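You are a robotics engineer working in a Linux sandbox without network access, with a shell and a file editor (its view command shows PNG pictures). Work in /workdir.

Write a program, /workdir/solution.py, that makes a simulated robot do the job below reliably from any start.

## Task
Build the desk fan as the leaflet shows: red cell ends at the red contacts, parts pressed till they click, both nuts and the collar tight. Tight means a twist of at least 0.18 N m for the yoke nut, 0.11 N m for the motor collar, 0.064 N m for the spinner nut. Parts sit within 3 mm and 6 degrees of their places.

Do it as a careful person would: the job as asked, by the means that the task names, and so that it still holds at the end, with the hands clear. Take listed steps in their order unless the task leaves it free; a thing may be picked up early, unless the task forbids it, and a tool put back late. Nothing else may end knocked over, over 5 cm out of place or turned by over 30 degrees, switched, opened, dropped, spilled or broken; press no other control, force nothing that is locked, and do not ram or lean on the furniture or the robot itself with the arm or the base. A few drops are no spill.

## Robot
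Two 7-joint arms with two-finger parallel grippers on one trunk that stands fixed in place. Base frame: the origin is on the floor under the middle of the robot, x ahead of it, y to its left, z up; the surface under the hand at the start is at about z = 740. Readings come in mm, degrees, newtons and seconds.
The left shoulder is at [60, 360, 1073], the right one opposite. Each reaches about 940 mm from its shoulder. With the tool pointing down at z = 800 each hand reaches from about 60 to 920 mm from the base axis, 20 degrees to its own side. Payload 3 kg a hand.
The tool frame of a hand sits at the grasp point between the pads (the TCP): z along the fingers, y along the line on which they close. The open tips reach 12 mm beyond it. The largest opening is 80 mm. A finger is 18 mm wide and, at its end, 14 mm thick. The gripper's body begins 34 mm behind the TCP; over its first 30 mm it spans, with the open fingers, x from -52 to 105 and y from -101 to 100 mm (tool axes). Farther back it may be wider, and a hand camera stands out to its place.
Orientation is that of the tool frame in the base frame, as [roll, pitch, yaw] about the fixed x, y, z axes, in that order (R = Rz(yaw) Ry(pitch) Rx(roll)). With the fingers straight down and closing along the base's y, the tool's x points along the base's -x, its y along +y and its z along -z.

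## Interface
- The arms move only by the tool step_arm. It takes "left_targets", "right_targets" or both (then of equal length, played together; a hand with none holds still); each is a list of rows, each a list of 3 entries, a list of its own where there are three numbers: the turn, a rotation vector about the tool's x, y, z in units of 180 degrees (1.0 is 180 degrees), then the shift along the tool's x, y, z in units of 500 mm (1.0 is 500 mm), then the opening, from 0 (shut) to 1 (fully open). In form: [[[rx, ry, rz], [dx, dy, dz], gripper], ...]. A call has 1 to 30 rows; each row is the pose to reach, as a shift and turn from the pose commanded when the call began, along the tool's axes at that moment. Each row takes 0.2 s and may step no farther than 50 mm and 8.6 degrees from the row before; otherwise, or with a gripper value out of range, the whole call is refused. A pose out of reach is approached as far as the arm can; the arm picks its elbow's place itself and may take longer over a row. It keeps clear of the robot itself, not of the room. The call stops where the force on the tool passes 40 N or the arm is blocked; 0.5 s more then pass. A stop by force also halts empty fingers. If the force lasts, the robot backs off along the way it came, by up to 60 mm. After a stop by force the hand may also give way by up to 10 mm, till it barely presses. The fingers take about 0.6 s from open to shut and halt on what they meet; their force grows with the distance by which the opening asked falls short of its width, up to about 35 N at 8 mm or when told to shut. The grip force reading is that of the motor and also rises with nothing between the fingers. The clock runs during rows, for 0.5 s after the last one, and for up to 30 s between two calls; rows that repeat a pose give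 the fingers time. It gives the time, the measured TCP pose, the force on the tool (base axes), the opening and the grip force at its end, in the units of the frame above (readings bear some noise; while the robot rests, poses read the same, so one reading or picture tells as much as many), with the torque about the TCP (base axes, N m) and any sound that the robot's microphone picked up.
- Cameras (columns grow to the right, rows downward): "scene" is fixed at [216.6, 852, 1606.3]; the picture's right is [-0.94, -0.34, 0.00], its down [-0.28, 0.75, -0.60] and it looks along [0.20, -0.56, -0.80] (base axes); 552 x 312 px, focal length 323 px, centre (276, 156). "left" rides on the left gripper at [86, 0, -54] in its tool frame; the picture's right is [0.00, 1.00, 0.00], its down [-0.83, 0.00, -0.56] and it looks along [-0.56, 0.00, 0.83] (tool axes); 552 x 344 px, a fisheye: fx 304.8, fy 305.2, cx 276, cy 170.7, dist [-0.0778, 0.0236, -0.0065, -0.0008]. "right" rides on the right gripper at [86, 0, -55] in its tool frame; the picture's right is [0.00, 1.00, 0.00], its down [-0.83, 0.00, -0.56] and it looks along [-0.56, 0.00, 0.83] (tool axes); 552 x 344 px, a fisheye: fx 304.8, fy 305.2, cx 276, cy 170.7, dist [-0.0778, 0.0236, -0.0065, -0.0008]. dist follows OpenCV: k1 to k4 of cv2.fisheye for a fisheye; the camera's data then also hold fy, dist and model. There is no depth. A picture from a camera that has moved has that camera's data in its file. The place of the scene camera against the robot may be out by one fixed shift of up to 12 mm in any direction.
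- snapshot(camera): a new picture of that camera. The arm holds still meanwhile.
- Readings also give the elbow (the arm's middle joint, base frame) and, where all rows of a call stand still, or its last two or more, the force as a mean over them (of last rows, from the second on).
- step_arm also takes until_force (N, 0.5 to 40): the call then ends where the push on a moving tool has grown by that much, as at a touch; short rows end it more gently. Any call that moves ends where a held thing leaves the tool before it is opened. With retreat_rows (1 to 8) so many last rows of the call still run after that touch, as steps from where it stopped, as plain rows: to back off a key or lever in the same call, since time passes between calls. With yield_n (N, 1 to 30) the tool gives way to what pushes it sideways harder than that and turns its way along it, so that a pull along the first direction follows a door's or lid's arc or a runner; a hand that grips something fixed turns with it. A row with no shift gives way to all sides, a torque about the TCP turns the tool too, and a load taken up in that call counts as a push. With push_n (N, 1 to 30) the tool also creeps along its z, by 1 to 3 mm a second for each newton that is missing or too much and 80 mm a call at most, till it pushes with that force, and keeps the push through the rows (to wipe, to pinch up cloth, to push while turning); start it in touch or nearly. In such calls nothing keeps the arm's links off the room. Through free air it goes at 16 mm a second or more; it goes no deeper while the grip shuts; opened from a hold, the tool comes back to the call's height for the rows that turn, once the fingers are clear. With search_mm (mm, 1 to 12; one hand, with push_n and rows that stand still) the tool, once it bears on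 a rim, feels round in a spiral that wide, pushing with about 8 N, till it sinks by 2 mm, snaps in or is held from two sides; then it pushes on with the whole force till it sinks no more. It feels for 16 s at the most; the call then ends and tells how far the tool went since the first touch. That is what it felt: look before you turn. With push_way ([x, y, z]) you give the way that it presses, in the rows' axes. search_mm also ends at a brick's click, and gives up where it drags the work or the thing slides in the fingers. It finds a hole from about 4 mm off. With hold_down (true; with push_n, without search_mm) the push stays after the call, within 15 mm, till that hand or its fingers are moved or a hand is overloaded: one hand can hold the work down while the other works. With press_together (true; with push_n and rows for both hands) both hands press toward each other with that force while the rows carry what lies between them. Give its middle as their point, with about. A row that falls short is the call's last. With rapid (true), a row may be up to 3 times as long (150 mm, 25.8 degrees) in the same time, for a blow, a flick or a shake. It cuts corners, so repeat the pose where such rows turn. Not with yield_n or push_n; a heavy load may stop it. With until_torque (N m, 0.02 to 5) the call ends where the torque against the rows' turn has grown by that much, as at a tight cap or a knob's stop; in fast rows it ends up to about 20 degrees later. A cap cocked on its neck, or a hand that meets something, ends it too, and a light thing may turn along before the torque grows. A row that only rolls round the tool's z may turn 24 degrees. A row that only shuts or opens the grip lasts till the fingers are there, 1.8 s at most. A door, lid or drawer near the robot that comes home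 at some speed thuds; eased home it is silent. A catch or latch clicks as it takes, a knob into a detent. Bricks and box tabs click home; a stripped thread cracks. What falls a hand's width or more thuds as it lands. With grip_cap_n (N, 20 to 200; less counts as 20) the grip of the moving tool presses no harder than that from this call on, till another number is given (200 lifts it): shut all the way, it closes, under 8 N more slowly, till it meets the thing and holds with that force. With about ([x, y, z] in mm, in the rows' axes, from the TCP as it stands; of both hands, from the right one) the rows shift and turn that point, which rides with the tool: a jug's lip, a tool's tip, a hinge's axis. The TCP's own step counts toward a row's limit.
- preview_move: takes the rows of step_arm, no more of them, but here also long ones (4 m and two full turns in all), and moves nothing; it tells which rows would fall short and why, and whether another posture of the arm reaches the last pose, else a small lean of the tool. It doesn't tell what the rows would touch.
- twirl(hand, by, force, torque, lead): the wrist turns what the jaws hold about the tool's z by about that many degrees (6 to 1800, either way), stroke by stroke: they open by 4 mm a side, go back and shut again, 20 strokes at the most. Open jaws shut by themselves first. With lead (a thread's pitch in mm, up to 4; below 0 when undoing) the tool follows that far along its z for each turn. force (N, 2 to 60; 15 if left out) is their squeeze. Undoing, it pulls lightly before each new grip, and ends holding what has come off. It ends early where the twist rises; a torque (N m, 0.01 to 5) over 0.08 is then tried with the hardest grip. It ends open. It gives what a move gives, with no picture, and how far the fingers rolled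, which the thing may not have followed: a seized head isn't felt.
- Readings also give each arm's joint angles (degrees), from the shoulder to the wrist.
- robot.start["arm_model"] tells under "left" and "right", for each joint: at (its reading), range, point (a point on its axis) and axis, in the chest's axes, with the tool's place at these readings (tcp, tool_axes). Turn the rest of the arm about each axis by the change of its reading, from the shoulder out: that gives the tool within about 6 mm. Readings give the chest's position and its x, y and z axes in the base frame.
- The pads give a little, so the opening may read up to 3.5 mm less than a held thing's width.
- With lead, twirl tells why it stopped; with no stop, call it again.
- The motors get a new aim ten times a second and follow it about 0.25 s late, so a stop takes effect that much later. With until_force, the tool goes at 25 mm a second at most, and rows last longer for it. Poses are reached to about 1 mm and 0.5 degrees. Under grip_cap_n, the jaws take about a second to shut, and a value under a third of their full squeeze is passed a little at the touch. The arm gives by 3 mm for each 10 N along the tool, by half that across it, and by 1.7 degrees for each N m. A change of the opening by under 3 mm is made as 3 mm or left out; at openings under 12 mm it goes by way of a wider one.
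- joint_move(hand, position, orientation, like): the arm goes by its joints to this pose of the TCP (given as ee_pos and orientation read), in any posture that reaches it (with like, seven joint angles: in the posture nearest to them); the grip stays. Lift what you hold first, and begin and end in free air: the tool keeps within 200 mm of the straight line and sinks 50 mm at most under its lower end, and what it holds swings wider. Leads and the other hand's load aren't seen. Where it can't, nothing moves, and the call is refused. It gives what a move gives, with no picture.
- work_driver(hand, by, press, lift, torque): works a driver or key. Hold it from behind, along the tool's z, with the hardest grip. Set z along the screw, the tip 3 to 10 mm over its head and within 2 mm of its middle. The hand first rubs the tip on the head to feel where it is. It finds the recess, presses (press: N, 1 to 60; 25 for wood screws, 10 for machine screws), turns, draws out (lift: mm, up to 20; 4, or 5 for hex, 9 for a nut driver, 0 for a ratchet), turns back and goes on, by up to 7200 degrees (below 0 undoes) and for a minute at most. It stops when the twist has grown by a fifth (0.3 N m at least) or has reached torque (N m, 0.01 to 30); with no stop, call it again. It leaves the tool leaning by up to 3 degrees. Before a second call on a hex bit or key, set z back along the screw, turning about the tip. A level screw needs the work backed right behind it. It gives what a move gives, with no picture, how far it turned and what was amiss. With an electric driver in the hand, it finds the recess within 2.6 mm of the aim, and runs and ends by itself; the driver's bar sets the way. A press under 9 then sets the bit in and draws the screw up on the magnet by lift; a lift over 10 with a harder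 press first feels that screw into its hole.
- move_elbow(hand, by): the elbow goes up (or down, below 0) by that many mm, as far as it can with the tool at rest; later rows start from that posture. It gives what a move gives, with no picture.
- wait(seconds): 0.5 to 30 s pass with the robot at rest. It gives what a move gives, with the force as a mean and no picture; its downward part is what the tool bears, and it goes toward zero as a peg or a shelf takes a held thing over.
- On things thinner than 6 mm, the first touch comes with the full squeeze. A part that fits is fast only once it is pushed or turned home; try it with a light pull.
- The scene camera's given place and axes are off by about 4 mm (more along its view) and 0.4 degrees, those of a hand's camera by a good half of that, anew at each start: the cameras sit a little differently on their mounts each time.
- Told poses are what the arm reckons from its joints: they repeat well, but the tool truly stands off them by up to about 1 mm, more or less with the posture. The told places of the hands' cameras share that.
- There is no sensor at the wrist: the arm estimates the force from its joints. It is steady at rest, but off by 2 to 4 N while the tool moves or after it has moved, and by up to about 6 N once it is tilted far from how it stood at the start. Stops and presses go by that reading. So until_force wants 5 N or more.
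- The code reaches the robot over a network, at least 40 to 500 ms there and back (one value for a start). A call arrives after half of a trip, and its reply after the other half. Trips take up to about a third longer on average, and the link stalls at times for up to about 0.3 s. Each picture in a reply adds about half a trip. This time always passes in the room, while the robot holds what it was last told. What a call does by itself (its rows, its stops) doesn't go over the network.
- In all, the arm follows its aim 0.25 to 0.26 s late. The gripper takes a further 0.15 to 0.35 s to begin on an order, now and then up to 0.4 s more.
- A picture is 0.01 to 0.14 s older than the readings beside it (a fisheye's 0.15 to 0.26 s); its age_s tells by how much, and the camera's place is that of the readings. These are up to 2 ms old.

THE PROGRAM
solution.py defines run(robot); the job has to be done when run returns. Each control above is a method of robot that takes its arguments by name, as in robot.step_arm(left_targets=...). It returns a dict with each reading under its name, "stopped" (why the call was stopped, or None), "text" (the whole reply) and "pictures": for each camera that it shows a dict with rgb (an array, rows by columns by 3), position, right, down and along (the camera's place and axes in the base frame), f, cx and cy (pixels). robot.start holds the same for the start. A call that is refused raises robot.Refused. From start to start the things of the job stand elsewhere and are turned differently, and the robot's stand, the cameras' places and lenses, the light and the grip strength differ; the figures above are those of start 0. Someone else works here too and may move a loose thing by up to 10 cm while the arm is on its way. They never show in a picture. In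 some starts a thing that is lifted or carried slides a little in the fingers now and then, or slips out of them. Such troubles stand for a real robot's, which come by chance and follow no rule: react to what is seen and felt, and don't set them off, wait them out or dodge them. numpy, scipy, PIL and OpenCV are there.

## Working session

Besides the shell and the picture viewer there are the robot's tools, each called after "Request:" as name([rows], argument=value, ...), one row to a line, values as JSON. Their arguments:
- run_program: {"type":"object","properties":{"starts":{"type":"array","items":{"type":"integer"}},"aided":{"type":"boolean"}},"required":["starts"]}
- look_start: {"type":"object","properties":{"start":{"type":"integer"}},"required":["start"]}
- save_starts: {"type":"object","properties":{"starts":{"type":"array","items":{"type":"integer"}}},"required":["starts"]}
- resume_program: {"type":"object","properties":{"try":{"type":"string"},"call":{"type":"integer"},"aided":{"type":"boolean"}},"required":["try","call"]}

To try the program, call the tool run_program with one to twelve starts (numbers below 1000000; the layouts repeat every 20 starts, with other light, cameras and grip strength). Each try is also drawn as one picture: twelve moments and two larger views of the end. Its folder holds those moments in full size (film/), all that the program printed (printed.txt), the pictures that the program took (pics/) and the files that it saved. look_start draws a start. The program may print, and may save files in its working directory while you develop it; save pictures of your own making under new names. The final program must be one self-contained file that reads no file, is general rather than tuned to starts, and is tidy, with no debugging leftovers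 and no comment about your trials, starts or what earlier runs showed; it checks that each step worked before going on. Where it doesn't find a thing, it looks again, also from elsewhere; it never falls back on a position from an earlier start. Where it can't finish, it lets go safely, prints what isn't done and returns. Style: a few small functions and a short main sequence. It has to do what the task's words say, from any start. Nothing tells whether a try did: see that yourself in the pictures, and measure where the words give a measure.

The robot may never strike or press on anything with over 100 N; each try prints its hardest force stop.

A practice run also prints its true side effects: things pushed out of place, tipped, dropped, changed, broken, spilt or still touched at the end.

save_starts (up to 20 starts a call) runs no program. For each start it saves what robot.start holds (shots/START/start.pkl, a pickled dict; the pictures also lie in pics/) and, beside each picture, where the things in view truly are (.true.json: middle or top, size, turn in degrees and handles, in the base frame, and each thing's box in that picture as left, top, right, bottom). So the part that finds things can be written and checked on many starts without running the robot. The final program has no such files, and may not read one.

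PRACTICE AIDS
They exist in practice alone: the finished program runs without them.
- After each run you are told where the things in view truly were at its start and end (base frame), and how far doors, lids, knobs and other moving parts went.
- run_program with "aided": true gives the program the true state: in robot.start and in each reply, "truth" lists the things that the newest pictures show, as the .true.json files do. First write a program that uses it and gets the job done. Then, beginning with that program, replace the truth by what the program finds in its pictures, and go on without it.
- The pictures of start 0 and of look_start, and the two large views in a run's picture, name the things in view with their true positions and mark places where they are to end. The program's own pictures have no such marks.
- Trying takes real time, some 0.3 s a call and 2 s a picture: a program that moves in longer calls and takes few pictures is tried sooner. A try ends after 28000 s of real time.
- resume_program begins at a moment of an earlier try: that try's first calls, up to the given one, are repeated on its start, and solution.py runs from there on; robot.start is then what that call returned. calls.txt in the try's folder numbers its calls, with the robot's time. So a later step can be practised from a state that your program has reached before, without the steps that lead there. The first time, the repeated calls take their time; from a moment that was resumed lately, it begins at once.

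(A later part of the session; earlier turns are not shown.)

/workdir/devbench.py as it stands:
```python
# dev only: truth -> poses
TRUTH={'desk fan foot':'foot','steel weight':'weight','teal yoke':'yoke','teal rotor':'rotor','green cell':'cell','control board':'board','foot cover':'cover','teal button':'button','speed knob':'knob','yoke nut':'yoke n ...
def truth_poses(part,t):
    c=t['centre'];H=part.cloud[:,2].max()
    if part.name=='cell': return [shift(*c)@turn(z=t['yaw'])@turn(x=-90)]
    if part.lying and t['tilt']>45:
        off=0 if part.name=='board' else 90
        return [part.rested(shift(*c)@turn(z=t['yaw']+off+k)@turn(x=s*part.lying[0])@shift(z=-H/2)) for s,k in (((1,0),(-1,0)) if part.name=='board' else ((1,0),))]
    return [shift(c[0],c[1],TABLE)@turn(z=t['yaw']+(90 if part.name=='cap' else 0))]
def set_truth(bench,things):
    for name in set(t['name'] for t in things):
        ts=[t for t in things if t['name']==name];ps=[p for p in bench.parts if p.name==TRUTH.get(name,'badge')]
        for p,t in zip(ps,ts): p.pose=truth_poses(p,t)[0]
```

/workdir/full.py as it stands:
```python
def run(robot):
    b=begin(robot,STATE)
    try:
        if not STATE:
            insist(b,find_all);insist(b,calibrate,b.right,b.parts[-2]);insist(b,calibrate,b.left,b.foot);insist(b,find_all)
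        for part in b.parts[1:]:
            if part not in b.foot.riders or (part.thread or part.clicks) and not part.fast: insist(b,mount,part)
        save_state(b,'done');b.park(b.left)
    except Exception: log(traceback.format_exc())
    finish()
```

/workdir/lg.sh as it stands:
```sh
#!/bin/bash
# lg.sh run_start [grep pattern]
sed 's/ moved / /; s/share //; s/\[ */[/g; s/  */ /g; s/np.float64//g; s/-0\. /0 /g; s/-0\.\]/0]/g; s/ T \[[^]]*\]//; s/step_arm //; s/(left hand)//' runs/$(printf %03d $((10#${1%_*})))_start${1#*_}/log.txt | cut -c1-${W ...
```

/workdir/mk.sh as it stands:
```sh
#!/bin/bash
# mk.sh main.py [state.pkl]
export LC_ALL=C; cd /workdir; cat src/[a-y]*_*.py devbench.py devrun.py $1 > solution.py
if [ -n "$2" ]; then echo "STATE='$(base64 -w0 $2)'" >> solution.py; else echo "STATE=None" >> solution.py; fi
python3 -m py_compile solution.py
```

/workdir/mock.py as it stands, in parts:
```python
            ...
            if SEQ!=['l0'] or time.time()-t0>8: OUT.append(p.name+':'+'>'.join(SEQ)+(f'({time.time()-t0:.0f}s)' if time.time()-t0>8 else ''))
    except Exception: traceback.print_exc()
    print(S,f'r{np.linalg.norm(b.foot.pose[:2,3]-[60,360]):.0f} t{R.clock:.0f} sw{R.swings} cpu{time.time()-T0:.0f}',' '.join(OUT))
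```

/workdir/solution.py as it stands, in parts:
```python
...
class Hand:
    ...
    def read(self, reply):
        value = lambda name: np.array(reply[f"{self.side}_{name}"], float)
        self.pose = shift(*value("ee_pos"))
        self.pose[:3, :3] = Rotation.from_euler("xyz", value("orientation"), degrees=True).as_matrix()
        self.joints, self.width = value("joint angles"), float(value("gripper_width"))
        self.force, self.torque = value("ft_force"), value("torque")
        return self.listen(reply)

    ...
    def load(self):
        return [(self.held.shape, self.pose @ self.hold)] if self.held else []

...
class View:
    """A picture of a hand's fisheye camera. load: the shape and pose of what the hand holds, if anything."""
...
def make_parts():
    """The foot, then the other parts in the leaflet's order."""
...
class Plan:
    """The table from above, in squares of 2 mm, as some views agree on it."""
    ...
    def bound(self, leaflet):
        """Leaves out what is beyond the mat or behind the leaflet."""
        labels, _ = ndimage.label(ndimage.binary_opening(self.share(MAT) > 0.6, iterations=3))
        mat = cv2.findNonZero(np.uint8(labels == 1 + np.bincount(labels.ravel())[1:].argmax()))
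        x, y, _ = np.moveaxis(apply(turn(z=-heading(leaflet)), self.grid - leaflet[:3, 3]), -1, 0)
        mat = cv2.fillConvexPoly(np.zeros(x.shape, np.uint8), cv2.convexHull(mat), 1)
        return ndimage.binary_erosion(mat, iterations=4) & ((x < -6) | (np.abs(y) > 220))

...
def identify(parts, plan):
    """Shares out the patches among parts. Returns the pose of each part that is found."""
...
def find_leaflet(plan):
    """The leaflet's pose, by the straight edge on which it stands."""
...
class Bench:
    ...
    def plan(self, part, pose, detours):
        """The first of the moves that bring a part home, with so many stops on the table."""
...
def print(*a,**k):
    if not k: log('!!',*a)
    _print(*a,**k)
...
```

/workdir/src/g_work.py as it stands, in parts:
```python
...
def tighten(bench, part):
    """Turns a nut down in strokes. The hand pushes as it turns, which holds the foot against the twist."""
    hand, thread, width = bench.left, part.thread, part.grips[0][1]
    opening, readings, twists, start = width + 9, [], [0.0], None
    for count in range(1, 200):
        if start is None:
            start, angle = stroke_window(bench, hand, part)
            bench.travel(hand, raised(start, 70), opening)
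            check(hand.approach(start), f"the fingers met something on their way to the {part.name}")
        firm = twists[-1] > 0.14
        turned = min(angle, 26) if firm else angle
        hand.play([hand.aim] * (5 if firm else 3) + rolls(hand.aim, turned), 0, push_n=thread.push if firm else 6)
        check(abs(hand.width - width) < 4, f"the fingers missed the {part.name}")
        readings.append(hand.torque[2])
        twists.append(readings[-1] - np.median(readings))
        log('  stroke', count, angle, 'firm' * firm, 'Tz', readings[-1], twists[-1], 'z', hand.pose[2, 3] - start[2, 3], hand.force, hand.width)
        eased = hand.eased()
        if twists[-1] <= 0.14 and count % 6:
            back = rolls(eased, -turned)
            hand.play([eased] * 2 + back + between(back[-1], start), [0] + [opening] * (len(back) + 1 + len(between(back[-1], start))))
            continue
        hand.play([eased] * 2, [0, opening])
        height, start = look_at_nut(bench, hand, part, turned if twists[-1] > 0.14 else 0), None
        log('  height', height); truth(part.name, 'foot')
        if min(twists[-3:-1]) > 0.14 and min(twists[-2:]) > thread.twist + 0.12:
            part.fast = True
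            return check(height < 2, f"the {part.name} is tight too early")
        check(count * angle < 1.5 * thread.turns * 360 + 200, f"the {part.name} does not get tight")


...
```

```bash
cd /workdir; sed -i "s/'firm' \* firm/'firm' * int(firm)/" src/g_work.py; sed -i 's/    except Exception: traceback.print_exc()/    except Exception: _print(traceback.format_exc().splitlines()[-5:],set(SEQ))/' mock.py; cat > mockall.sh <<'E'
(python3 mock.py 0 1 2 3 4 5 6 7 8 9 > v/m0.txt 2>&1 & python3 mock.py 10 11 12 13 14 15 16 17 18 19 > v/m1.txt 2>&1; wait); cat v/m0.txt v/m1.txt | cut -c1-600 | head -40
E
bash mockall.sh
```

```text
0 r623 t1140 sw5 cpu54 ?spinner nut ?guard ?badge board:!there is no way to grip the board>!there is no way to grip the board>l0>l-30/47>l0(19s) yoke nut:l0>w26 cap:l-30/48>l0 cap:r30>l-30/48>l0 motor:l-30/48>l0 collar:l-30>l0>w70 spinner nut:FAIL>!there is no room to look guard:l-15
1 r535 t1244 sw7 cpu47 ?spinner nut ?guard ?badge board:l15>l-30/47>l0 weight:l15 cover:l15 yoke nut:l0>w26 cap:l-30/48>l15 cap:r-30/48>l0 motor:l45/-33>l0 collar:l-30>l0>w70 spinner nut:r15>l0>w70 guard:l-15 badge:r0>l0
['  File "/workdir/mock.py", line 69, in <module>', '    insist(b,find_all);insist(b,calibrate,b.right,b.parts[-2]);insist(b,calibrate,b.left,b.foot)', '                       ~~~~~~^^^^^^^^^^^^^^^^^^^^^^^^^^^^^^^^^', '  File "<string>", line 1340, in insist', 'Trouble: too many setbacks'] {'!there is no room to look'}
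2 r630 t36 sw0 cpu1 ?spinner nut ?guard ?badge
3 r485 t1282 sw7 cpu51 ?spinner nut ?guard ?badge board:l0>l-30/47>l0 cell:l15 cell:l15 weight:l15 cover:l30 yoke nut:l0>w26 cap:l-30/48>l0 cap:l0>l-30/48>l0 motor:r-30/48>l0 collar:l0>w70 spinner nut:r15>l0>w70 guard:r0>l0 badge:r15>l0
4 r450 t1262 sw11 cpu44 ?spinner nut ?guard ?badge board:l-30/47>l0 cell:l30>l0>short[306. 263. 900.] cell:l30>l0 cover:l15 yoke nut:l0>w26 cap:l15>l-30/48>l0 cap:l-15/51>l0 motor:r-30/48>l0 collar:l0>w70 spinner nut:r0>l0>w70 guard:r0>l0 badge:l-30
5 r616 t1094 sw10 cpu38 ?spinner nut ?guard ?badge board:l45/-32>l0 yoke nut:l0>w26 cap:l45/-33>l0 cap:r-30/48>l0 motor:r-30/48>l0 collar:l0>w70 spinner nut:FAIL>!there is no room to look guard:l-15 badge:r30>l0
6 r480 t1159 sw6 cpu38 ?spinner nut ?guard ?badge board:l45/-32>l0 cell:l15 cover:l30 knob:l15 yoke nut:l0>w26 cap:l-15/51>l0 cap:l-15/51>l0 motor:l45/-33>l0 collar:l0>w70 spinner nut:r0>l0>w70 guard:l-30 badge:l-30
7 r610 t1104 sw9 cpu74 ?spinner nut ?guard ?badge board:l0>l-30/47>l0 yoke nut:l0>w26 cap:r45/-33>l0 cap:r-30/48>l0 motor:r-30/48>l0 collar:l-15>l0>w70 spinner nut:FAIL>!there is no room to look guard:FAIL>!there is no way to grip the guard(38s)
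8 r649 t1098 sw6 cpu39 ?spinner nut ?guard ?badge board:l45/-32>l0 yoke nut:l0>w26 cap:r0>l-30/48>l0 cap:l-30/48>l0 motor:r-30/48>l0 collar:l-30>l0>w70 spinner nut:FAIL>!there is no room to look guard:r0>l0 badge:FAIL>!there is no room to look
9 r471 t1190 sw9 cpu42 ?spinner nut ?guard ?badge board:l45/-32>l0 cell:l30 cell:l15 yoke nut:l0>w26 cap:l-30/48>l0 cap:l0>l-30/48>l0 motor:l45/-33>l0 collar:l0>w70 spinner nut:r15>l0>w70 guard:r-30>l0 badge:l-15
10 r441 t1306 sw12 cpu87 ?spinner nut ?guard ?badge board:l45/-32>l0 cell:l30>l0 cell:l30>l0 weight:l15 cover:l30 button:FAIL>!there is no way to grip the button(38s) yoke nut:l0>w26 cap:r-30/48>l0 cap:l0>l45/-33>l0 motor:l-30/48>l0 collar:l0>w70 spinner nut:r15>l0>w70 guard:r-15>l0 badge:l-15
11 r413 t1219 sw9 cpu45 ?spinner nut ?guard ?badge board:l0>l45/-32>l0 cell:l30>l0 cell:l15 cover:l30 yoke nut:l0>w26 cap:l-15/51>l0 cap:r-15/51>l0 motor:l-15>l-15/51>l0 collar:l0>w70 spinner nut:r0>l0>w70 guard:l-15 badge:r0>l0
12 r462 t1354 sw17 cpu51 ?spinner nut ?guard ?badge board:FAIL>!a pose is out of reach>r45/-32(11s) cell:l45>l0 cell:l45>l0 yoke nut:l0>w26 cap:l-30/48>l0 cap:l-30/48>l0 motor:r-30/48>l0 collar:l0>w70 spinner nut:r-15>l0>w70 guard:r0>l0 badge:l-15
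13 r541 t1096 sw5 cpu39 ?spinner nut ?guard ?badge board:l45/-32>l0 cell:l15 cell:l15 yoke nut:l0>w26 cap:l-15/51>l0 cap:l-30/48>l0 motor:l-15/51>l0 collar:l0>w70 spinner nut:r30>l0>w70 guard:r0>l0 badge:FAIL>!there is no room to look
14 r594 t1020 sw3 cpu37 ?spinner nut ?guard ?badge board:l45/-32>l0 yoke nut:l0>w26 cap:r-30/48>l0 cap:r-30/48>l0 motor:l-30/48>l0 collar:l0>w70 spinner nut:FAIL>!there is no room to look guard:FAIL>!there is no room to look>short[ 608.  132. 1392.] badge:r0>l0>short[ 608.  132. 1432.]
15 r459 t1272 sw5 cpu48 ?spinner nut ?guard ?badge board:l-30/47>l0 cell:l15>l0 cell:l15>l0 weight:l45 cover:l15 button:l15 yoke nut:l0>w26 cap:FAIL>!there is no way to grip the cap cap:l-15/51>l15 motor:l-30/48>l0 collar:l0>w70 spinner nut:l-30>l0>w70 guard:r0>l0 badge:l-30
16 r451 t1179 sw10 cpu43 ?spinner nut ?guard ?badge board:l15 cover:l15 button:l30 yoke nut:l0>w26 cap:l45/-33>l0 cap:l-30/48>l0 motor:l45/-33>l0 collar:l0>w70 spinner nut:r0>l0>w70 guard:r0>l0 badge:r0>l0
17 r571 t1196 sw4 cpu46 ?spinner nut ?guard ?badge board:l0>l-30/47>l0 cell:l15 weight:l15 cover:l15 yoke nut:l-15>l0>w26 cap:r45/-33>l30 cap:r-30/48>l0 motor:l-30/48>l0 collar:l0>w70 spinner nut:r15>l0>w70 guard:r0>l0 badge:l-15
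18 r467 t1256 sw12 cpu44 ?spinner nut ?guard ?badge board:l0>r45/-32>l0 cell:l45>l0 cell:l30>l0>short[272. 204. 900.] cover:l15 yoke nut:l0>w26 cap:l-30/48>l0 cap:l-15/51>l0 motor:r45/-33>l0 collar:l0>w70 spinner nut:r0>l0>w70 guard:l-30 badge:l-30
19 r566 t1305 sw6 cpu53 ?spinner nut ?guard ?badge board:l0>l-30/47>l0 yoke nut:l0>w26 cap:r0>l-15/51>l15 cap:FAIL>!there is no way to grip the cap motor:r-30/48>l0 collar:l0>w70 spinner nut:l-15>l0>w70 guard:r30>l0 badge:l-30
```

```bash
cd /workdir; cat > mklay.py <<'E'
# mklay.py RUN... : run the survey's analysis on saved pictures -> data/lay{k}.pkl
exec(open('dev.py').read())
import os
for run in sys.argv[1:]:
    s=int(run.split('start')[1]);META,_=pickle.load(open(run+'/meta.pkl','rb'))
    ns=[n for n in sorted(META) if META[n]['tool'][2,3]>1040][:12]
    views=[View(dict(META[n],rgb=cv2.imread(f'{run}/p{n:04d}.png')[:,:,::-1]),META[n]['mount']) for n in ns]
    parts=make_parts();plan=Plan(views);lf=find_leaflet(plan);plan.area=plan.bound(lf)
    spots=plan.grid[::12, ::12][ndimage.binary_erosion(plan.area, iterations=30)[::12, ::12]][:, :2]
    f=identify(parts,plan);pickle.dump(([f.get(p) for p in parts],lf,spots),open(f'data/lay{s%20}.pkl','wb'))
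    print(s,len(ns),[p.name for p in parts if p not in f],flush=True)
E
(nohup python3 mklay.py runs/014_start{20,22,24,25,28,29,31,33,36,38} > v/l0.txt 2>&1 &) ; (nohup python3 mklay.py runs/028_start{41,43,46,47,50,52,54,55,57,59} > v/l1.txt 2>&1 &); ./mk.sh full.py; python3 -c "
import ast,builtins,sys
src=open('solution.py').read();t=ast.parse(src)
g={};exec(compile(src.replace(\"open('log.txt','w',buffering=1)\",'None').replace(\"open('detail.txt','w',buffering=1)\",'None'),'s','exec'),g)
loc={n.id for n in ast.walk(t) if isinstance(n,ast.Name) and isinstance(n.ctx,ast.Store)}|{a.arg for a in ast.walk(t) if isinstance(a,ast.arg)}|{n.name for n in ast.walk(t) if isinstance(n,(ast.FunctionDef,ast.ExceptHandler))}
print('undefined',{n.id for n in ast.walk(t) if isinstance(n,ast.Name)}-loc-set(g)-set(dir(builtins)))"
```

```text
undefined {'sys'}
```

Request:
run_program(starts=[41,46,50,55,42,53], aided=true)

```text
start 41: the program ran to its end; ended at 868 s after 341 calls; force stops 0; side effects: desk board is still touched; picture: runs/032_start41/film.png
truly, at the start (base frame, mm): desk fan foot middle [532.0, 109.0, 769.0], turned -79.0 degrees; steel weight middle [312.0, 521.0, 750.0], turned 59.0 degrees; teal yoke middle [580.0, 492.0, 789.0], turned 168.0 degrees; teal rotor middle [359.0, -51.0, 752.0], turned -14.0 degrees; green cell middle [402.0, 211.0, 754.0], turned -88.0 degrees; green cell middle [403.0, 167.0, 754.0], turned -88.0 degrees; control board middle [305.0, 197.0, 746.0], turned -141.0 degrees; foot cover middle [364.0, 338.0, 755.0], turned -82.0 degrees; teal button middle [649.0, 184.0, 745.0], turned 97.0 degrees; speed knob middle [356.0, 89.0, 746.0], turned 100.0 degrees; yoke nut middle [423.0, -165.0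, 749.0], turned 86.0 degrees; fan drum middle [560.0, 326.0, 774.0], turned -89.0 degrees; pivot cap middle [644.0, -203.0, 747.0], turned 174.0 degrees; pivot cap middle [594.0, -246.0, 747.0], turned 25.0 degrees; fan motor middle [725.0, -122.0, 756.0], turned -158.0 degrees; motor collar middle [543.0, -336.0, 750.0], turned -3.0 degrees
truly, at the end (base frame, mm): desk fan foot middle [532.0, 109.0, 769.0], turned -79.0 degrees; teal yoke middle [580.0, 492.0, 789.0], turned 168.0 degrees; teal rotor middle [359.0, -51.0, 752.0], turned -14.0 degrees; green cell middle [402.0, 211.0, 754.0], turned -88.0 degrees; green cell middle [403.0, 167.0, 754.0], turned -88.0 degrees; control board middle [305.0, 197.0, 746.0], turned -141.0 degrees; foot cover middle [364.0, 338.0, 755.0], turned -82.0 degrees; speed knob middle [356.0, 89.0, 746.0], turned 100.0 degrees; yoke nut middle [423.0, -165.0, 749.0], turned 86.0 degrees; fan drum middle [560.0, 326.0, 774.0], turned -89.0 degrees; pivot cap middle [644.0, -203.0, 747.0], turned 174.0 degrees; pivot cap middle [594.0, -246.0, 747.0], turned 25.0 degrees; fan motor middle [725.0, -122.0, 756.0], turned -158.0 degrees; motor collar middle [543.0, -336.0, 750.0], turned -3.0 degrees; spinner nut middle [404.0, -251.0, 746.0], turned -98.0 degrees; fan guard middle [539.0, -101.0, 752.0], turned -91.0 degrees
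Setback: the fingers missed the board
Setback: the fingers missed the board
Setback: the fingers missed the board
Setback: the fingers missed the board
Setback: the fingers missed the board
Setback: the fingers missed the board
Setback: the fingers missed the board

start 46: the program ran to its end; ended at 3333 s after 1396 calls; force stops 0; side effects: none; picture: runs/032_start46/film.png
truly, at the start (base frame, mm): desk fan foot middle [507.0, 186.0, 769.0], turned 4.0 degrees; steel weight middle [534.0, 633.0, 750.0], turned 33.0 degrees; teal yoke middle [318.0, 576.0, 789.0], turned 136.0 degrees; teal rotor middle [351.0, -26.0, 752.0], turned -86.0 degrees; green cell middle [340.0, 213.0, 754.0], turned -51.0 degrees; green cell middle [367.0, 178.0, 754.0], turned -51.0 degrees; control board middle [270.0, -148.0, 746.0], turned 121.0 degrees; foot cover middle [293.0, 345.0, 755.0], turned -86.0 degrees; teal button middle [321.0, 123.0, 745.0], turned -60.0 degrees; speed knob middle [244.0, 171.0, 746.0], turned 63.0 degrees; yoke nut middle [335.0, -178.0, 749.0], turned -169.0 degrees; fan drum middle [506.0, 375.0, 774.0], turned 16.0 degrees; pivot cap middle [578.0, 6.0, 747.0], turned -148.0 degrees; pivot cap middle [443.0, -334.0, 747.0], turned 85.0 degrees; fan motor middle [500.0, -74.0, 756.0], turned -175.0 degrees; motor collar middle [488.0, -225.0, 750.0], turned 63.0 degrees
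truly, at the end (base frame, mm): desk fan foot middle [512.0, 195.0, 769.0], turned -3.0 degrees; teal yoke middle [512.0, 195.0, 819.0], turned 176.0 degrees; teal rotor middle [351.0, -26.0, 752.0], turned -86.0 degrees; foot cover middle [512.0, 195.0, 767.0], turned -3.0 degrees; speed knob middle [529.0, 150.0, 777.0], turned 61.0 degrees; fan drum middle [509.0, 195.0, 840.0], turned -4.0 degrees; pivot cap middle [431.0, 200.0, 866.0], turned -4.0 degrees; fan motor middle [500.0, -74.0, 756.0], turned -175.0 degrees; motor collar middle [488.0, -225.0, 750.0], turned 63.0 degrees; spinner nut middle [249.0, -7.0, 746.0], turned 55.0 degrees; fan guard middle [619.0, -202.0, 752.0], turned -90.0 degrees; hub cap middle [406.0, -244.0, 746.0], turned -175.0 degrees; cell cradle middle [353.0, 196.0, 744.0], turned -51.0 degrees; leaflet middle [729.0, 198.0, 873.0], turned -89.0 degrees; cell cradle middle [290.0, -930.0, 744.0], turned -90.0 degrees
Setback: not found: motor
Setback: the weight is not where it should be
Setback: the yoke is not where it should be
Setback: the yoke is not where it should be
Setback: the cap does not go in
Setback: the cap does not go in
Setback: the cap does not go in
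Setback: the cap does not go in
Setback: the motor is not where it should be
Setback: the motor is not where it should be
Setback: the motor is not where it should be
Setback: the motor is not where it should be
Setback: the motor is not where it should be
Setback: the motor is not where it should be
Setback: the motor is not where it should be

start 50: the program ran to its end; ended at 1001 s after 443 calls; force stops 0; side effects: none; picture: runs/032_start50/film.png
truly, at the start (base frame, mm): desk fan foot middle [461.0, 177.0, 769.0], turned -106.0 degrees; steel weight middle [281.0, 523.0, 750.0], turned -80.0 degrees; teal yoke middle [462.0, 635.0, 789.0], turned 158.0 degrees; teal rotor middle [288.0, -4.0, 752.0], turned 95.0 degrees; green cell middle [293.0, 268.0, 754.0], turned -87.0 degrees; green cell middle [295.0, 224.0, 754.0], turned -87.0 degrees; control board middle [301.0, 136.0, 746.0], turned -73.0 degrees; foot cover middle [297.0, 393.0, 755.0], turned -106.0 degrees; teal button middle [599.0, 275.0, 745.0], turned -53.0 degrees; speed knob middle [587.0, 182.0, 746.0], turned 61.0 degrees; yoke nut middle [307.0, -114.0, 749.0], turned -52.0 degrees; fan drum middle [517.0, 390.0, 774.0], turned 173.0 degrees; pivot cap middle [509.0, -319.0, 747.0], turned -46.0 degrees; pivot cap middle [676.0, -60.0, 747.0], turned 56.0 degrees; fan motor middle [394.0, -205.0, 756.0], turned 139.0 degrees; motor collar middle [493.0, -174.0, 750.0], turned -88.0 degrees
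truly, at the end (base frame, mm): desk fan foot middle [460.0, 177.0, 769.0], turned -106.0 degrees; steel weight middle [332.0, 276.0, 758.0], turned 66.0 degrees; teal yoke middle [462.0, 635.0, 789.0], turned 158.0 degrees; teal rotor middle [288.0, -4.0, 752.0], turned 95.0 degrees; green cell middle [454.0, 142.0, 755.0], turned -106.0 degrees; green cell middle [474.0, 210.0, 755.0], turned -105.0 degrees; foot cover middle [295.0, 384.0, 755.0], turned -109.0 degrees; teal button middle [599.0, 275.0, 745.0], turned -53.0 degrees; speed knob middle [587.0, 182.0, 746.0], turned 61.0 degrees; yoke nut middle [307.0, -114.0, 749.0], turned -52.0 degrees; fan drum middle [517.0, 390.0, 774.0], turned 173.0 degrees; pivot cap middle [509.0, -319.0, 747.0], turned -46.0 degrees; pivot cap middle [676.0, -60.0, 747.0], turned 56.0 degrees; fan motor middle [394.0, -205.0, 756.0], turned 139.0 degrees; motor collar middle [493.0, -174.0, 750.0], turned -88.0 degrees; spinner nut middle [238.0, -109.0, 746.0], turned 166.0 degrees
Setback: the weight slipped out of the fingers
Setback: there is no room to look
Setback: the weight is not where it should be
Setback: the weight is not where it should be
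Setback: the weight is not where it should be
Setback: the weight is not where it should be
Setback: the weight is not where it should be

start 55: the program ran to its end; ended at 900 s after 429 calls; force stops 0; side effects: none; picture: runs/032_start55/film.png
truly, at the start (base frame, mm): desk fan foot middle [458.0, 132.0, 769.0], turned 133.0 degrees; steel weight middle [279.0, 443.0, 750.0], turned -61.0 degrees; teal yoke middle [334.0, 576.0, 789.0], turned 105.0 degrees; teal rotor middle [314.0, -73.0, 752.0], turned -107.0 degrees; green cell middle [306.0, 225.0, 754.0], turned -85.0 degrees; green cell middle [309.0, 181.0, 754.0], turned -85.0 degrees; control board middle [239.0, 49.0, 746.0], turned 78.0 degrees; foot cover middle [320.0, 335.0, 755.0], turned -90.0 degrees; speed knob middle [289.0, 66.0, 746.0], turned 105.0 degrees; yoke nut middle [368.0, -200.0, 749.0], turned -96.0 degrees; fan drum middle [542.0, 561.0, 774.0], turned -123.0 degrees; pivot cap middle [719.0, -67.0, 747.0], turned 143.0 degrees; pivot cap middle [602.0, -118.0, 747.0], turned 94.0 degrees; fan motor middle [599.0, -262.0, 756.0], turned 114.0 degrees; motor collar middle [469.0, -187.0, 750.0], turned -76.0 degrees; spinner nut middle [277.0, -219.0, 746.0], turned 175.0 degrees
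truly, at the end (base frame, mm): desk fan foot middle [458.0, 133.0, 769.0], turned 133.0 degrees; steel weight middle [279.0, 443.0, 750.0], turned -61.0 degrees; teal yoke middle [334.0, 576.0, 789.0], turned 105.0 degrees; teal rotor middle [314.0, -73.0, 752.0], turned -107.0 degrees; green cell middle [479.0, 104.0, 755.0], turned 133.0 degrees; green cell middle [431.0, 155.0, 755.0], turned 133.0 degrees; control board middle [490.0, 163.0, 764.0], turned 134.0 degrees; foot cover middle [320.0, 335.0, 755.0], turned -90.0 degrees; teal button middle [244.0, 124.0, 745.0], turned -139.0 degrees; speed knob middle [289.0, 66.0, 746.0], turned 105.0 degrees; yoke nut middle [368.0, -200.0, 749.0], turned -96.0 degrees; fan drum middle [542.0, 561.0, 774.0], turned -123.0 degrees; pivot cap middle [719.0, -67.0, 747.0], turned 143.0 degrees; pivot cap middle [602.0, -118.0, 747.0], turned 94.0 degrees; fan motor middle [599.0, -262.0, 756.0], turned 114.0 degrees; motor collar middle [469.0, -187.0, 750.0], turned -76.0 degrees
Setback: there is no way to grip the weight
Setback: there is no way to grip the weight
Setback: there is no way to grip the weight
Setback: there is no way to grip the weight
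Setback: there is no way to grip the weight
Setback: there is no way to grip the weight
Setback: there is no way to grip the weight

start 42: the program ran to its end; ended at 974 s after 341 calls; force stops 0; side effects: desk board is still touched; picture: runs/032_start42/film.png
truly, at the start (base frame, mm): desk fan foot middle [665.0, 184.0, 769.0], turned -93.0 degrees; steel weight middle [479.0, 553.0, 750.0], turned -89.0 degrees; teal yoke middle [697.0, 544.0, 789.0], turned 170.0 degrees; teal rotor middle [515.0, -3.0, 752.0], turned -93.0 degrees; green cell middle [455.0, 251.0, 754.0], turned -72.0 degrees; green cell middle [469.0, 209.0, 754.0], turned -72.0 degrees; control board middle [495.0, 130.0, 746.0], turned -21.0 degrees; foot cover middle [506.0, 387.0, 755.0], turned -95.0 degrees; teal button middle [792.0, 151.0, 745.0], turned -25.0 degrees; speed knob middle [473.0, -98.0, 746.0], turned 104.0 degrees; yoke nut middle [554.0, -121.0, 749.0], turned -19.0 degrees; fan drum middle [691.0, 386.0, 774.0], turned -90.0 degrees; pivot cap middle [618.0, -267.0, 747.0], turned -110.0 degrees; pivot cap middle [756.0, -151.0, 747.0], turned -165.0 degrees; fan motor middle [464.0, -230.0, 756.0], turned -30.0 degrees; motor collar middle [661.0, -170.0, 750.0], turned 53.0 degrees
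truly, at the end (base frame, mm): desk fan foot middle [665.0, 184.0, 769.0], turned -93.0 degrees; teal yoke middle [697.0, 544.0, 789.0], turned 170.0 degrees; teal rotor middle [515.0, -3.0, 752.0], turned -93.0 degrees; green cell middle [455.0, 251.0, 754.0], turned -72.0 degrees; green cell middle [469.0, 209.0, 754.0], turned -72.0 degrees; control board middle [496.0, 130.0, 746.0], turned -22.0 degrees; foot cover middle [506.0, 387.0, 755.0], turned -95.0 degrees; speed knob middle [473.0, -98.0, 746.0], turned 104.0 degrees; yoke nut middle [554.0, -121.0, 749.0], turned -19.0 degrees; fan drum middle [691.0, 386.0, 774.0], turned -90.0 degrees; pivot cap middle [618.0, -267.0, 747.0], turned -110.0 degrees; pivot cap middle [756.0, -151.0, 747.0], turned -165.0 degrees; fan motor middle [464.0, -230.0, 756.0], turned -30.0 degrees; motor collar middle [661.0, -170.0, 750.0], turned 53.0 degrees; spinner nut middle [424.0, -163.0, 746.0], turned -3.0 degrees; fan guard middle [699.0, -4.0, 752.0], turned -60.0 degrees
Setback: the fingers missed the board
Setback: the fingers missed the board
Setback: the fingers missed the board
Setback: the fingers missed the board
Setback: the fingers missed the board
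Setback: the fingers missed the board
Setback: the fingers missed the board

start 53: the program ran to its end; ended at 2328 s after 1208 calls; force stops 0; side effects: none; picture: runs/032_start53/film.png
truly, at the start (base frame, mm): desk fan foot middle [594.0, 274.0, 769.0], turned -99.0 degrees; steel weight middle [577.0, 727.0, 750.0], turned 133.0 degrees; teal yoke middle [558.0, 639.0, 789.0], turned 9.0 degrees; teal rotor middle [428.0, 85.0, 752.0], turned -90.0 degrees; green cell middle [359.0, 294.0, 754.0], turned -95.0 degrees; green cell middle [355.0, 251.0, 754.0], turned -95.0 degrees; control board middle [335.0, 152.0, 746.0], turned -76.0 degrees; foot cover middle [390.0, 507.0, 755.0], turned -94.0 degrees; teal button middle [485.0, 244.0, 745.0], turned -95.0 degrees; speed knob middle [397.0, -95.0, 746.0], turned 14.0 degrees; yoke nut middle [478.0, -89.0, 749.0], turned -147.0 degrees; fan drum middle [590.0, 479.0, 774.0], turned -98.0 degrees; pivot cap middle [421.0, -23.0, 747.0], turned 94.0 degrees; pivot cap middle [406.0, -188.0, 747.0], turned 86.0 degrees; fan motor middle [675.0, -86.0, 756.0], turned 21.0 degrees; motor collar middle [562.0, -109.0, 750.0], turned 87.0 degrees
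truly, at the end (base frame, mm): teal yoke middle [594.0, 264.0, 819.0], turned 68.0 degrees; teal rotor middle [596.0, 262.0, 855.0], turned -127.0 degrees; foot cover middle [594.0, 264.0, 767.0], turned 67.0 degrees; fan drum middle [594.0, 264.0, 840.0], turned 68.0 degrees; pivot cap middle [563.0, 188.0, 866.0], turned -112.0 degrees; pivot cap middle [625.0, 340.0, 866.0], turned 67.0 degrees; motor collar middle [594.0, 264.0, 830.0], turned -26.0 degrees; fan guard middle [594.0, 264.0, 882.0], turned -102.0 degrees; hub cap middle [594.0, 264.0, 893.0], turned -168.0 degrees; cell cradle middle [390.0, -830.0, 744.0], turned -90.0 degrees
Setback: the cap is not where it should be
Setback: the badge slipped out of the fingers
```

```bash
cd /workdir; cat v/l0.txt v/l1.txt | tr '\n' ';'; echo; grep -E " w (4|5)[0-9.]+ (2|3|4)[0-9]" runs/032_start4[12]/detail.txt | awk '{print $1,$(NF-1),$NF}' | tr '\n' ';' | sed 's/runs.032_start//g; s/.detail.txt//g'; echo; W=150 ./lg.sh 32_53 "^==|^!!|gap|tips|seat|#| pick [a-z ]*(left|right)" | sed 's/== state before//; s/ tilt//' | tr '\n' ';' | sed 's/; \([a-z ]*\) call/\n\1 call/g' 
```

```text
20 12 [];22 12 [];24 12 [];25 12 [];28 12 [];29 12 [];31 12 [];33 12 [];36 12 [];38 12 [];41 12 [];43 12 [];46 12 ['motor'];47 12 [];50 12 [];52 12 [];54 12 ['motor'];55 12 [];57 12 [];59 12 [];
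41:90 49.3 42.2;41:91 49.3 42.1;41:131 49.3 41.6;41:132 49.3 42.0;41:172 49.1 42.4;41:173 49.1 42.0;41:213 49.1 41.7;41:214 49.1 42.1;41:255 49.3 41.6;41:256 49.3 41.7;41:300 49.3 42.1;41:301 49.3 41.8;41:341 49.3 41.5;42:89 49.2 36.6;42:90 49.2 36.1;42:132 49.2 35.8;42:133 49.2 36.1;42:173 49.2 35.8;42:174 49.2 35.8;42:214 49.2 35.8;42:215 49.2 35.6;42:257 49.2 35.8;42:258 49.2 35.9;42:300 49.2 36.1;42:301 49.2 36.0;42:341 49.2 35.5;
 board call 78 t 167.50; pick board left 45 -32 [496.3 -11.8]; pick board left 0 0 home; # 122 {'heard': 'snap'}; gap board -0.62 [0.7 -0.3] [-4.2 0.5 11. ] 1; seat board [0 -44. 9.] [0 0.1 -0.2] 1.70
cell call 129 t 287.30; pick cell left 15 15 home; gap cell 1.00 [-0.4 -0.1] [-0.7 1.1 1.7] 0; # 154 {'stopped': 'row 1 : touch', 'heard': 'snap'}; tips cell 1.61 [0.1 -0.1 -0.4] 1; seat cell [-35. 4.2 13.2] [0 0.2 0.2] -0.00
cell call 161 t 335.40; pick cell left 15 15 home; gap cell 1.62 [0 0.2] [-0.5 2.5 3.7] 0; # 189 {'stopped': 'row 1 : touch', 'heard': 'snap'}; tips cell 2.10 [-0.7 0.2 1.3] 1; seat cell [35.2 3.9 13.9] [0.2 -0.5 -0.1] 0.00
weight call 194 t 385.20; pick weight left 0 0 home; gap weight 0.27 [0.3 0.3] [0.3 -0.3 1.1] 0; seat weight [0.5 0.3 4.4] [0.5 0.3 -0.2] 45.00
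cover call 221 t 429.50; pick cover left 0 0 home; # 246 {'heard': 'snap'}; gap cover 0.29 [0.4 -0.1] [-8. 0.1 24. ] 1; seat cover [0 0 11.9] [0 0 0] -0.10
button call 253 t 479.40; pick button left 0 0 home; # 273 {'stopped': 'row 1 : touch', 'heard': 'snap'}; gap button -0.53 [0.2 -0.3] [0.9 -1.2 5.5] 1; seat button [-19.1 0 21.4] [-0.1 0 -0.3] -75.00
knob call 281 t 516.60; pick knob left 0 0 home; # 301 {'stopped': 'row 1 : touch', 'heard': 'snap'}; gap knob 0.01 [-0.5 0.1] [-0.1 0.7 -0.1] 1; seat knob [19.3 0 20.9] [0.3 0 -0.4] -30.00
yoke call 309 t 558.10; pick yoke left 0 0 home; gap yoke 0.66 [0.4 -0.2] [-0.6 1.6 0.3] 0; seat yoke [-0.1 0.1 17.1] [-0.1 0.1 0.1] -0.00
yoke nut call 337 t 602.00; pick yoke nut left 0 0 home; gap yoke nut 6.61 [0 0.1] [-0.4 0.8 5.9] 0; seat yoke nut [0. -0.2 40. ] [0. -0.2 -1.6] -45.00
drum call 616 t 1167.40; pick drum left 0 0 home; gap drum 1.17 [0.2 -0.5] [0.6 -0.2 0.9] 0; seat drum [-0.1 0. 36.2] [-0.1 0. 0.2] 0.00
cap call 643 t 1211.30;!! Setback: the cap is not where it should be
cap call 679 t 1274.40; pick cap left -15 51 [442.1 -59.8]; pick cap left 0 0 home; # 720 {'stopped': 'row 1 : touch', 'heard': 'snap'}; gap cap -0.55 [0.1 0 ] [3.9 0.7 2.3] 1; seat cap [-81.5 0. 84.6] [0. -0.5 -0.9] -0.60
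cap call 728 t 1387.20; pick cap left -30 48 [369.5 -136.4]; pick cap left 0 0 home; # 770 {'stopped': 'row 1 : touch', 'heard': 'snap'}; gap cap -0.08 [-0.4 0. ] [-1.8 1.7 0.2] 1; seat cap [82.1 0.2 86. ] [0.2 -0.1 0.5] -0.50
motor call 778 t 1470.50; pick motor left -15 51 [445.5 -53.7]; pick motor left 0 0 home; # 819 {'stopped': 'row 1 : touch', 'heard': 'snap'}; gap motor 1.27 [0.7 -0.3] [1. -0.5 0.3] 1; seat motor [0.9 0.2 4.1] [0.9 0.2 0.6] 30.00
collar call 827 t 1555.40; pick collar left 0 0 home; gap collar 3.97 [-0.6 -0.4] [0.8 -1.1 5.9] 0; # 889 {'heard': 'snap'}; seat collar [0.1 -0.1 14.2] [0.1 -0.1 0.2] -0.00
rotor call 914 t 1740.40; pick rotor left 0 0 home; gap rotor -1.25 [0 0.4] [-1.1 1.1 0.6] 0; seat rotor [-1.1 0.3 32.2] [-1.1 0.3 -1.8] 45.00
spinner nut call 942 t 1782.80; pick spinner nut left 0 0 home; gap spinner nut 7.23 [0.3 -0.3] [0.5 0.9 -0.4] 0; seat spinner nut [-0.8 0.3 55.7] [-0.8 0.3 -2.3] 75.00
guard call 1090 t 2098.10; pick guard left 0 0 home; # 1113 {'heard': 'snap'}; gap guard 1.64 [0.3 0.1] [-5.3 -0.5 23.7] 1; seat guard [0 0 65.1] [0 0 0.1] -45.00
badge call 1120 t 2142.70; pick badge left -30 -30 home; # 1139 {'stopped': 'row 5 : the held thing left the tool', 'heard': 'thud'};!! Setback: the badge slipped out of the fingers
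badge call 1169 t 2232.70; pick badge left -30 -30 home; gap badge 0.86 [-0.2 0 ] [2.4 1. 0.9] 0; # 1201 {'stopped': 'row 1 : touch', 'heard': 'snap'}; tips badge -1.37 [0.5 0.1 2. ] 1; seat badge [0 0.2 15.5] [0 0.2 -1.5] -90.00;== state done call 1207 t 2322.70;
```

```bash
cd /workdir; W=150 ./lg.sh 32_53 "stroke|height|truth" | awk '/stroke/{printf "%s:%s%s %s z%s | ", $2,$3,($4=="firm"?"F":""),($4=="firm"?$6:$5),($4=="firm"?$9:$8);next}{print}' | sed "s/truth //; s/\.0//g" | cut -c1-260 | paste - - | cut -c1-330
```

```text
1:26 0.10 z0.45 | 2:26 03 z-0.45 | 3:26 08 z-0.15 | 4:26 03 z-0.45 | 5:26 05 z-05 | 6:26 07 z0.55 |  height 4.48	 [('yoke nut', [593, 274, 798], 102, 0), ('foot', [593, 274, 769], -99, 0)]
7:26 06 z-05 | 8:26 04 z-0.75 | 9:26 01 z-0.15 | 10:26 07 z0.85 | 11:26 0.17 z0.35 | 12:26 0.21 z1.15 |  height 4.26	 [('yoke nut', [593, 274, 797], -54, 0), ('foot', [593, 274, 769], -99, 0)]
13:26F 05 z0.25 | 14:26 0.11 z-05 | 15:26 0.20 z0.65 | 16:26 0.17 z0.35 | 17:26 05 z-0.25 | 18:26 0.12 z-1.15 |  height 3.71	 [('yoke nut', [593, 274, 797], 150, 0), ('foot', [593, 274, 769], -99, 0)]
19:26 0.21 z-0.35 | 20:26 0.12 z-1.25 | 21:26 01 z0.85 | 22:26 01 z0.25 | 23:26 0.11 z-0.25 | 24:26 03 z-0.45 |  height 2.80	 [('yoke nut', [592, 274, 796], -6, 0), ('foot', [592, 274, 769], -99, 0)]
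25:26 0.11 z0.45 | 26:26 07 z-0.25 | 27:26 04 z0.15 | 28:26 0.14 z-0.25 | 29:26 0.20 z-0.75 | 30:26 0.12 z0.75 |  height 2.42	 [('yoke nut', [592, 273, 796], -162, 0), ('foot', [592, 273, 769], -99, 0)]
31:26 0.13 z0.15 | 32:26 0.15 z-0.85 | 33:26 06 z-1.65 | 34:26 01 z0.45 | 35:26 0.20 z15 | 36:26 0.15 z-0.45 |  height 1.66	 [('yoke nut', [591, 273, 795], 42, 0), ('foot', [591, 273, 769], -99, 0)]
37:26 0.20 z-05 | 38:26 0.16 z-0.45 | 39:26 0.17 z0.55 | 40:26 0.22 z-05 | 41:26 0.14 z-0.45 | 42:26 08 z-0.25 |  height 1.24	 [('yoke nut', [591, 272, 795], -114, 0), ('foot', [591, 272, 769], -99, 0)]
43:26 0.13 z-0.45 | 44:26 0.12 z0.25 | 45:26 0.10 z0.65 | 46:26 -03 z0.55 | 47:26 0.11 z-05 | 48:26 06 z0.35 |  height 0.72	 [('yoke nut', [590, 272, 794], 90, 0), ('foot', [590, 272, 769], -99, 0)]
49:26 07 z0.35 | 50:26 0.11 z-1.15 | 51:26 0.22 z-1.15 | 52:26 0.13 z-0.65 | 53:26 0.10 z-0.25 | 54:26 0.15 z-0.65 |  height 02	 [('yoke nut', [589, 271, 794], -67, 0), ('foot', [589, 271, 769], -99, 0)]
55:26 04 z-0.85 | 56:26 0.12 z0.25 | 57:26 0.22 z05 | 58:26 07 z0.65 | 59:26 0.12 z-05 | 60:26 07 z-0.45 |  height -0.52	 [('yoke nut', [588, 271, 793], 136, 0), ('foot', [588, 271, 769], -98, 0)]
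61:26 0.14 z-0.25 | 62:26 -05 z-0.35 | 63:26 0.18 z-0.95 | 64:26 03 z-0.35 | 65:26 0.18 z-15 | 66:26 09 z-0.45 |  height -0.93	 [('yoke nut', [588, 270, 793], -20, 0), ('foot', [588, 270, 769], -98, 0)]
67:26 02 z-0.25 | 68:26 0.11 z-0.35 | 69:26 -0.10 z05 | 70:26 07 z-0.45 | 71:26 -04 z-0.95 | 72:26 0.12 z-0.45 |  height -1.53	 [('yoke nut', [587, 270, 792], -177, 0), ('foot', [587, 270, 769], -98, 0)]
73:26 -05 z-0.45 | 74:26 01 z-0.65 | 75:26 07 z-0.25 | 76:26 0.10 z-0.35 | 77:26 06 z0.35 | 78:26 05 z-0.45 |  height -1.76	 [('yoke nut', [586, 269, 791], 26, 0), ('foot', [586, 269, 769], -98, 0)]
79:26 03 z0.35 | 80:26 0.13 z0.45 | 81:26 -04 z05 | 82:26 09 z0.35 | 83:26 0.16 z05 | 84:26 0.28 z-05 |  height -2.86	 [('yoke nut', [586, 268, 791], -130, 0), ('foot', [586, 268, 769], -110, 0)]
85:26F 0.43 z0.75 |  height -2.66	 [('yoke nut', [587, 268, 791], -152, 0), ('foot', [587, 268, 769], -118, 0)]
86:26F 0.63 z0.55 |  height -2.68	 [('yoke nut', [588, 268, 791], -178, 0), ('foot', [588, 268, 769], -140, 0)]
1:70 08 z-0.17 | 2:70 04 z-0.27 | 3:70 -02 z-0.37 | 4:70 06 z-0.77 | 5:70 02 z-0.77 | 6:70 04 z-0.97 |  height 3.25	 [('foot', [588, 269, 769], -141, 0), ('collar', [588, 268, 833], 67, 0)]
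7:70 -06 z-0.17 | 8:70 07 z-0.37 | 9:70 0.10 z-1.77 | 10:70 0.14 z-0.27 | 11:70 0.13 z-17 | 12:70 01 z-0.17 |  height 25	 [('foot', [587, 269, 769], -141, 0), ('collar', [587, 269, 831], 6, 0)]
13:70 0.17 z03 | 14:70 0.14 z-07 | 15:70 08 z0.33 | 16:70 0.40 z-0.17 |  height 1.60	 [('foot', [588, 268, 769], 179, 0), ('collar', [588, 268, 830], 86, 0)]
17:70F 0.60 z-0.27 |  height 0.46	 [('foot', [589, 268, 769], 154, 0), ('collar', [589, 267, 830], 62, 0)]
18:70F 0.68 z-0.77 |  height 0.51	 [('foot', [590, 267, 769], 130, 0), ('collar', [590, 267, 830], 37, 0)]
1:70 05 z-0.56 | 2:70 04 z-0.26 | 3:70 07 z0.54 | 4:70 0.11 z-06 | 5:70 0.23 z-0.66 |  height 1.72	 [('foot', [590, 267, 769], 130, 0), ('spinner nut', [590, 267, 878], -10, 0)]
6:70F 0.11 z-06 |  height 1.10	 [('foot', [590, 267, 769], 130, 0), ('spinner nut', [590, 267, 878], -36, 0)]
7:70 0.14 z0.34 | 8:70 0.16 z-0.76 | 9:70 0.16 z-0.36 | 10:70 0.14 z0.14 | 11:70 0.14 z-0.36 | 12:70 0.21 z-0.16 |  height 0.57	 [('foot', [590, 267, 769], 130, 0), ('spinner nut', [590, 267, 877], -97, 0)]
13:70 09 z0.44 | 14:70 0.11 z-0.36 | 15:70 06 z-0.46 | 16:70 0.24 z-0.26 | 17:70 05 z-16 | 18:70 03 z-0.36 |  height -07	 [('foot', [591, 266, 769], 129, 0), ('spinner nut', [591, 266, 875], -157, 0)]
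19:70 0.12 z-0.36 | 20:70 -09 z-0.66 | 21:70 05 z0.34 | 22:70 0.15 z-1.26 | 23:70 0.22 z-0.76 | 24:70 0.19 z-0.36 |  height -2.18	 [('foot', [591, 266, 769], 129, 0), ('spinner nut', [591, 266, 874], 142, 0)]
25:70 0.16 z-0.36 | 26:70 0.16 z-06 | 27:70 06 z-0.46 | 28:70 01 z0.64 | 29:70 0.12 z-0.76 | 30:70 0.10 z04 |  height -3.35	 [('foot', [591, 266, 769], 129, 0), ('spinner nut', [591, 266, 873], 82, 0)]
31:70 07 z-0.76 | 32:70 0.34 z-0.96 |  height -3.75	 [('foot', [592, 267, 769], 105, 0), ('spinner nut', [592, 267, 873], -44, 0)]
33:70F 0.46 z04 |  height -3.64	 [('foot', [593, 265, 769], 92, 0), ('spinner nut', [593, 265, 873], -58, 0)]
34:70F 0.64 z0.24 |  height -3.76	 [('foot', [594, 264, 769], 67, 0), ('spinner nut', [594, 264, 873], -83, 0)]
```

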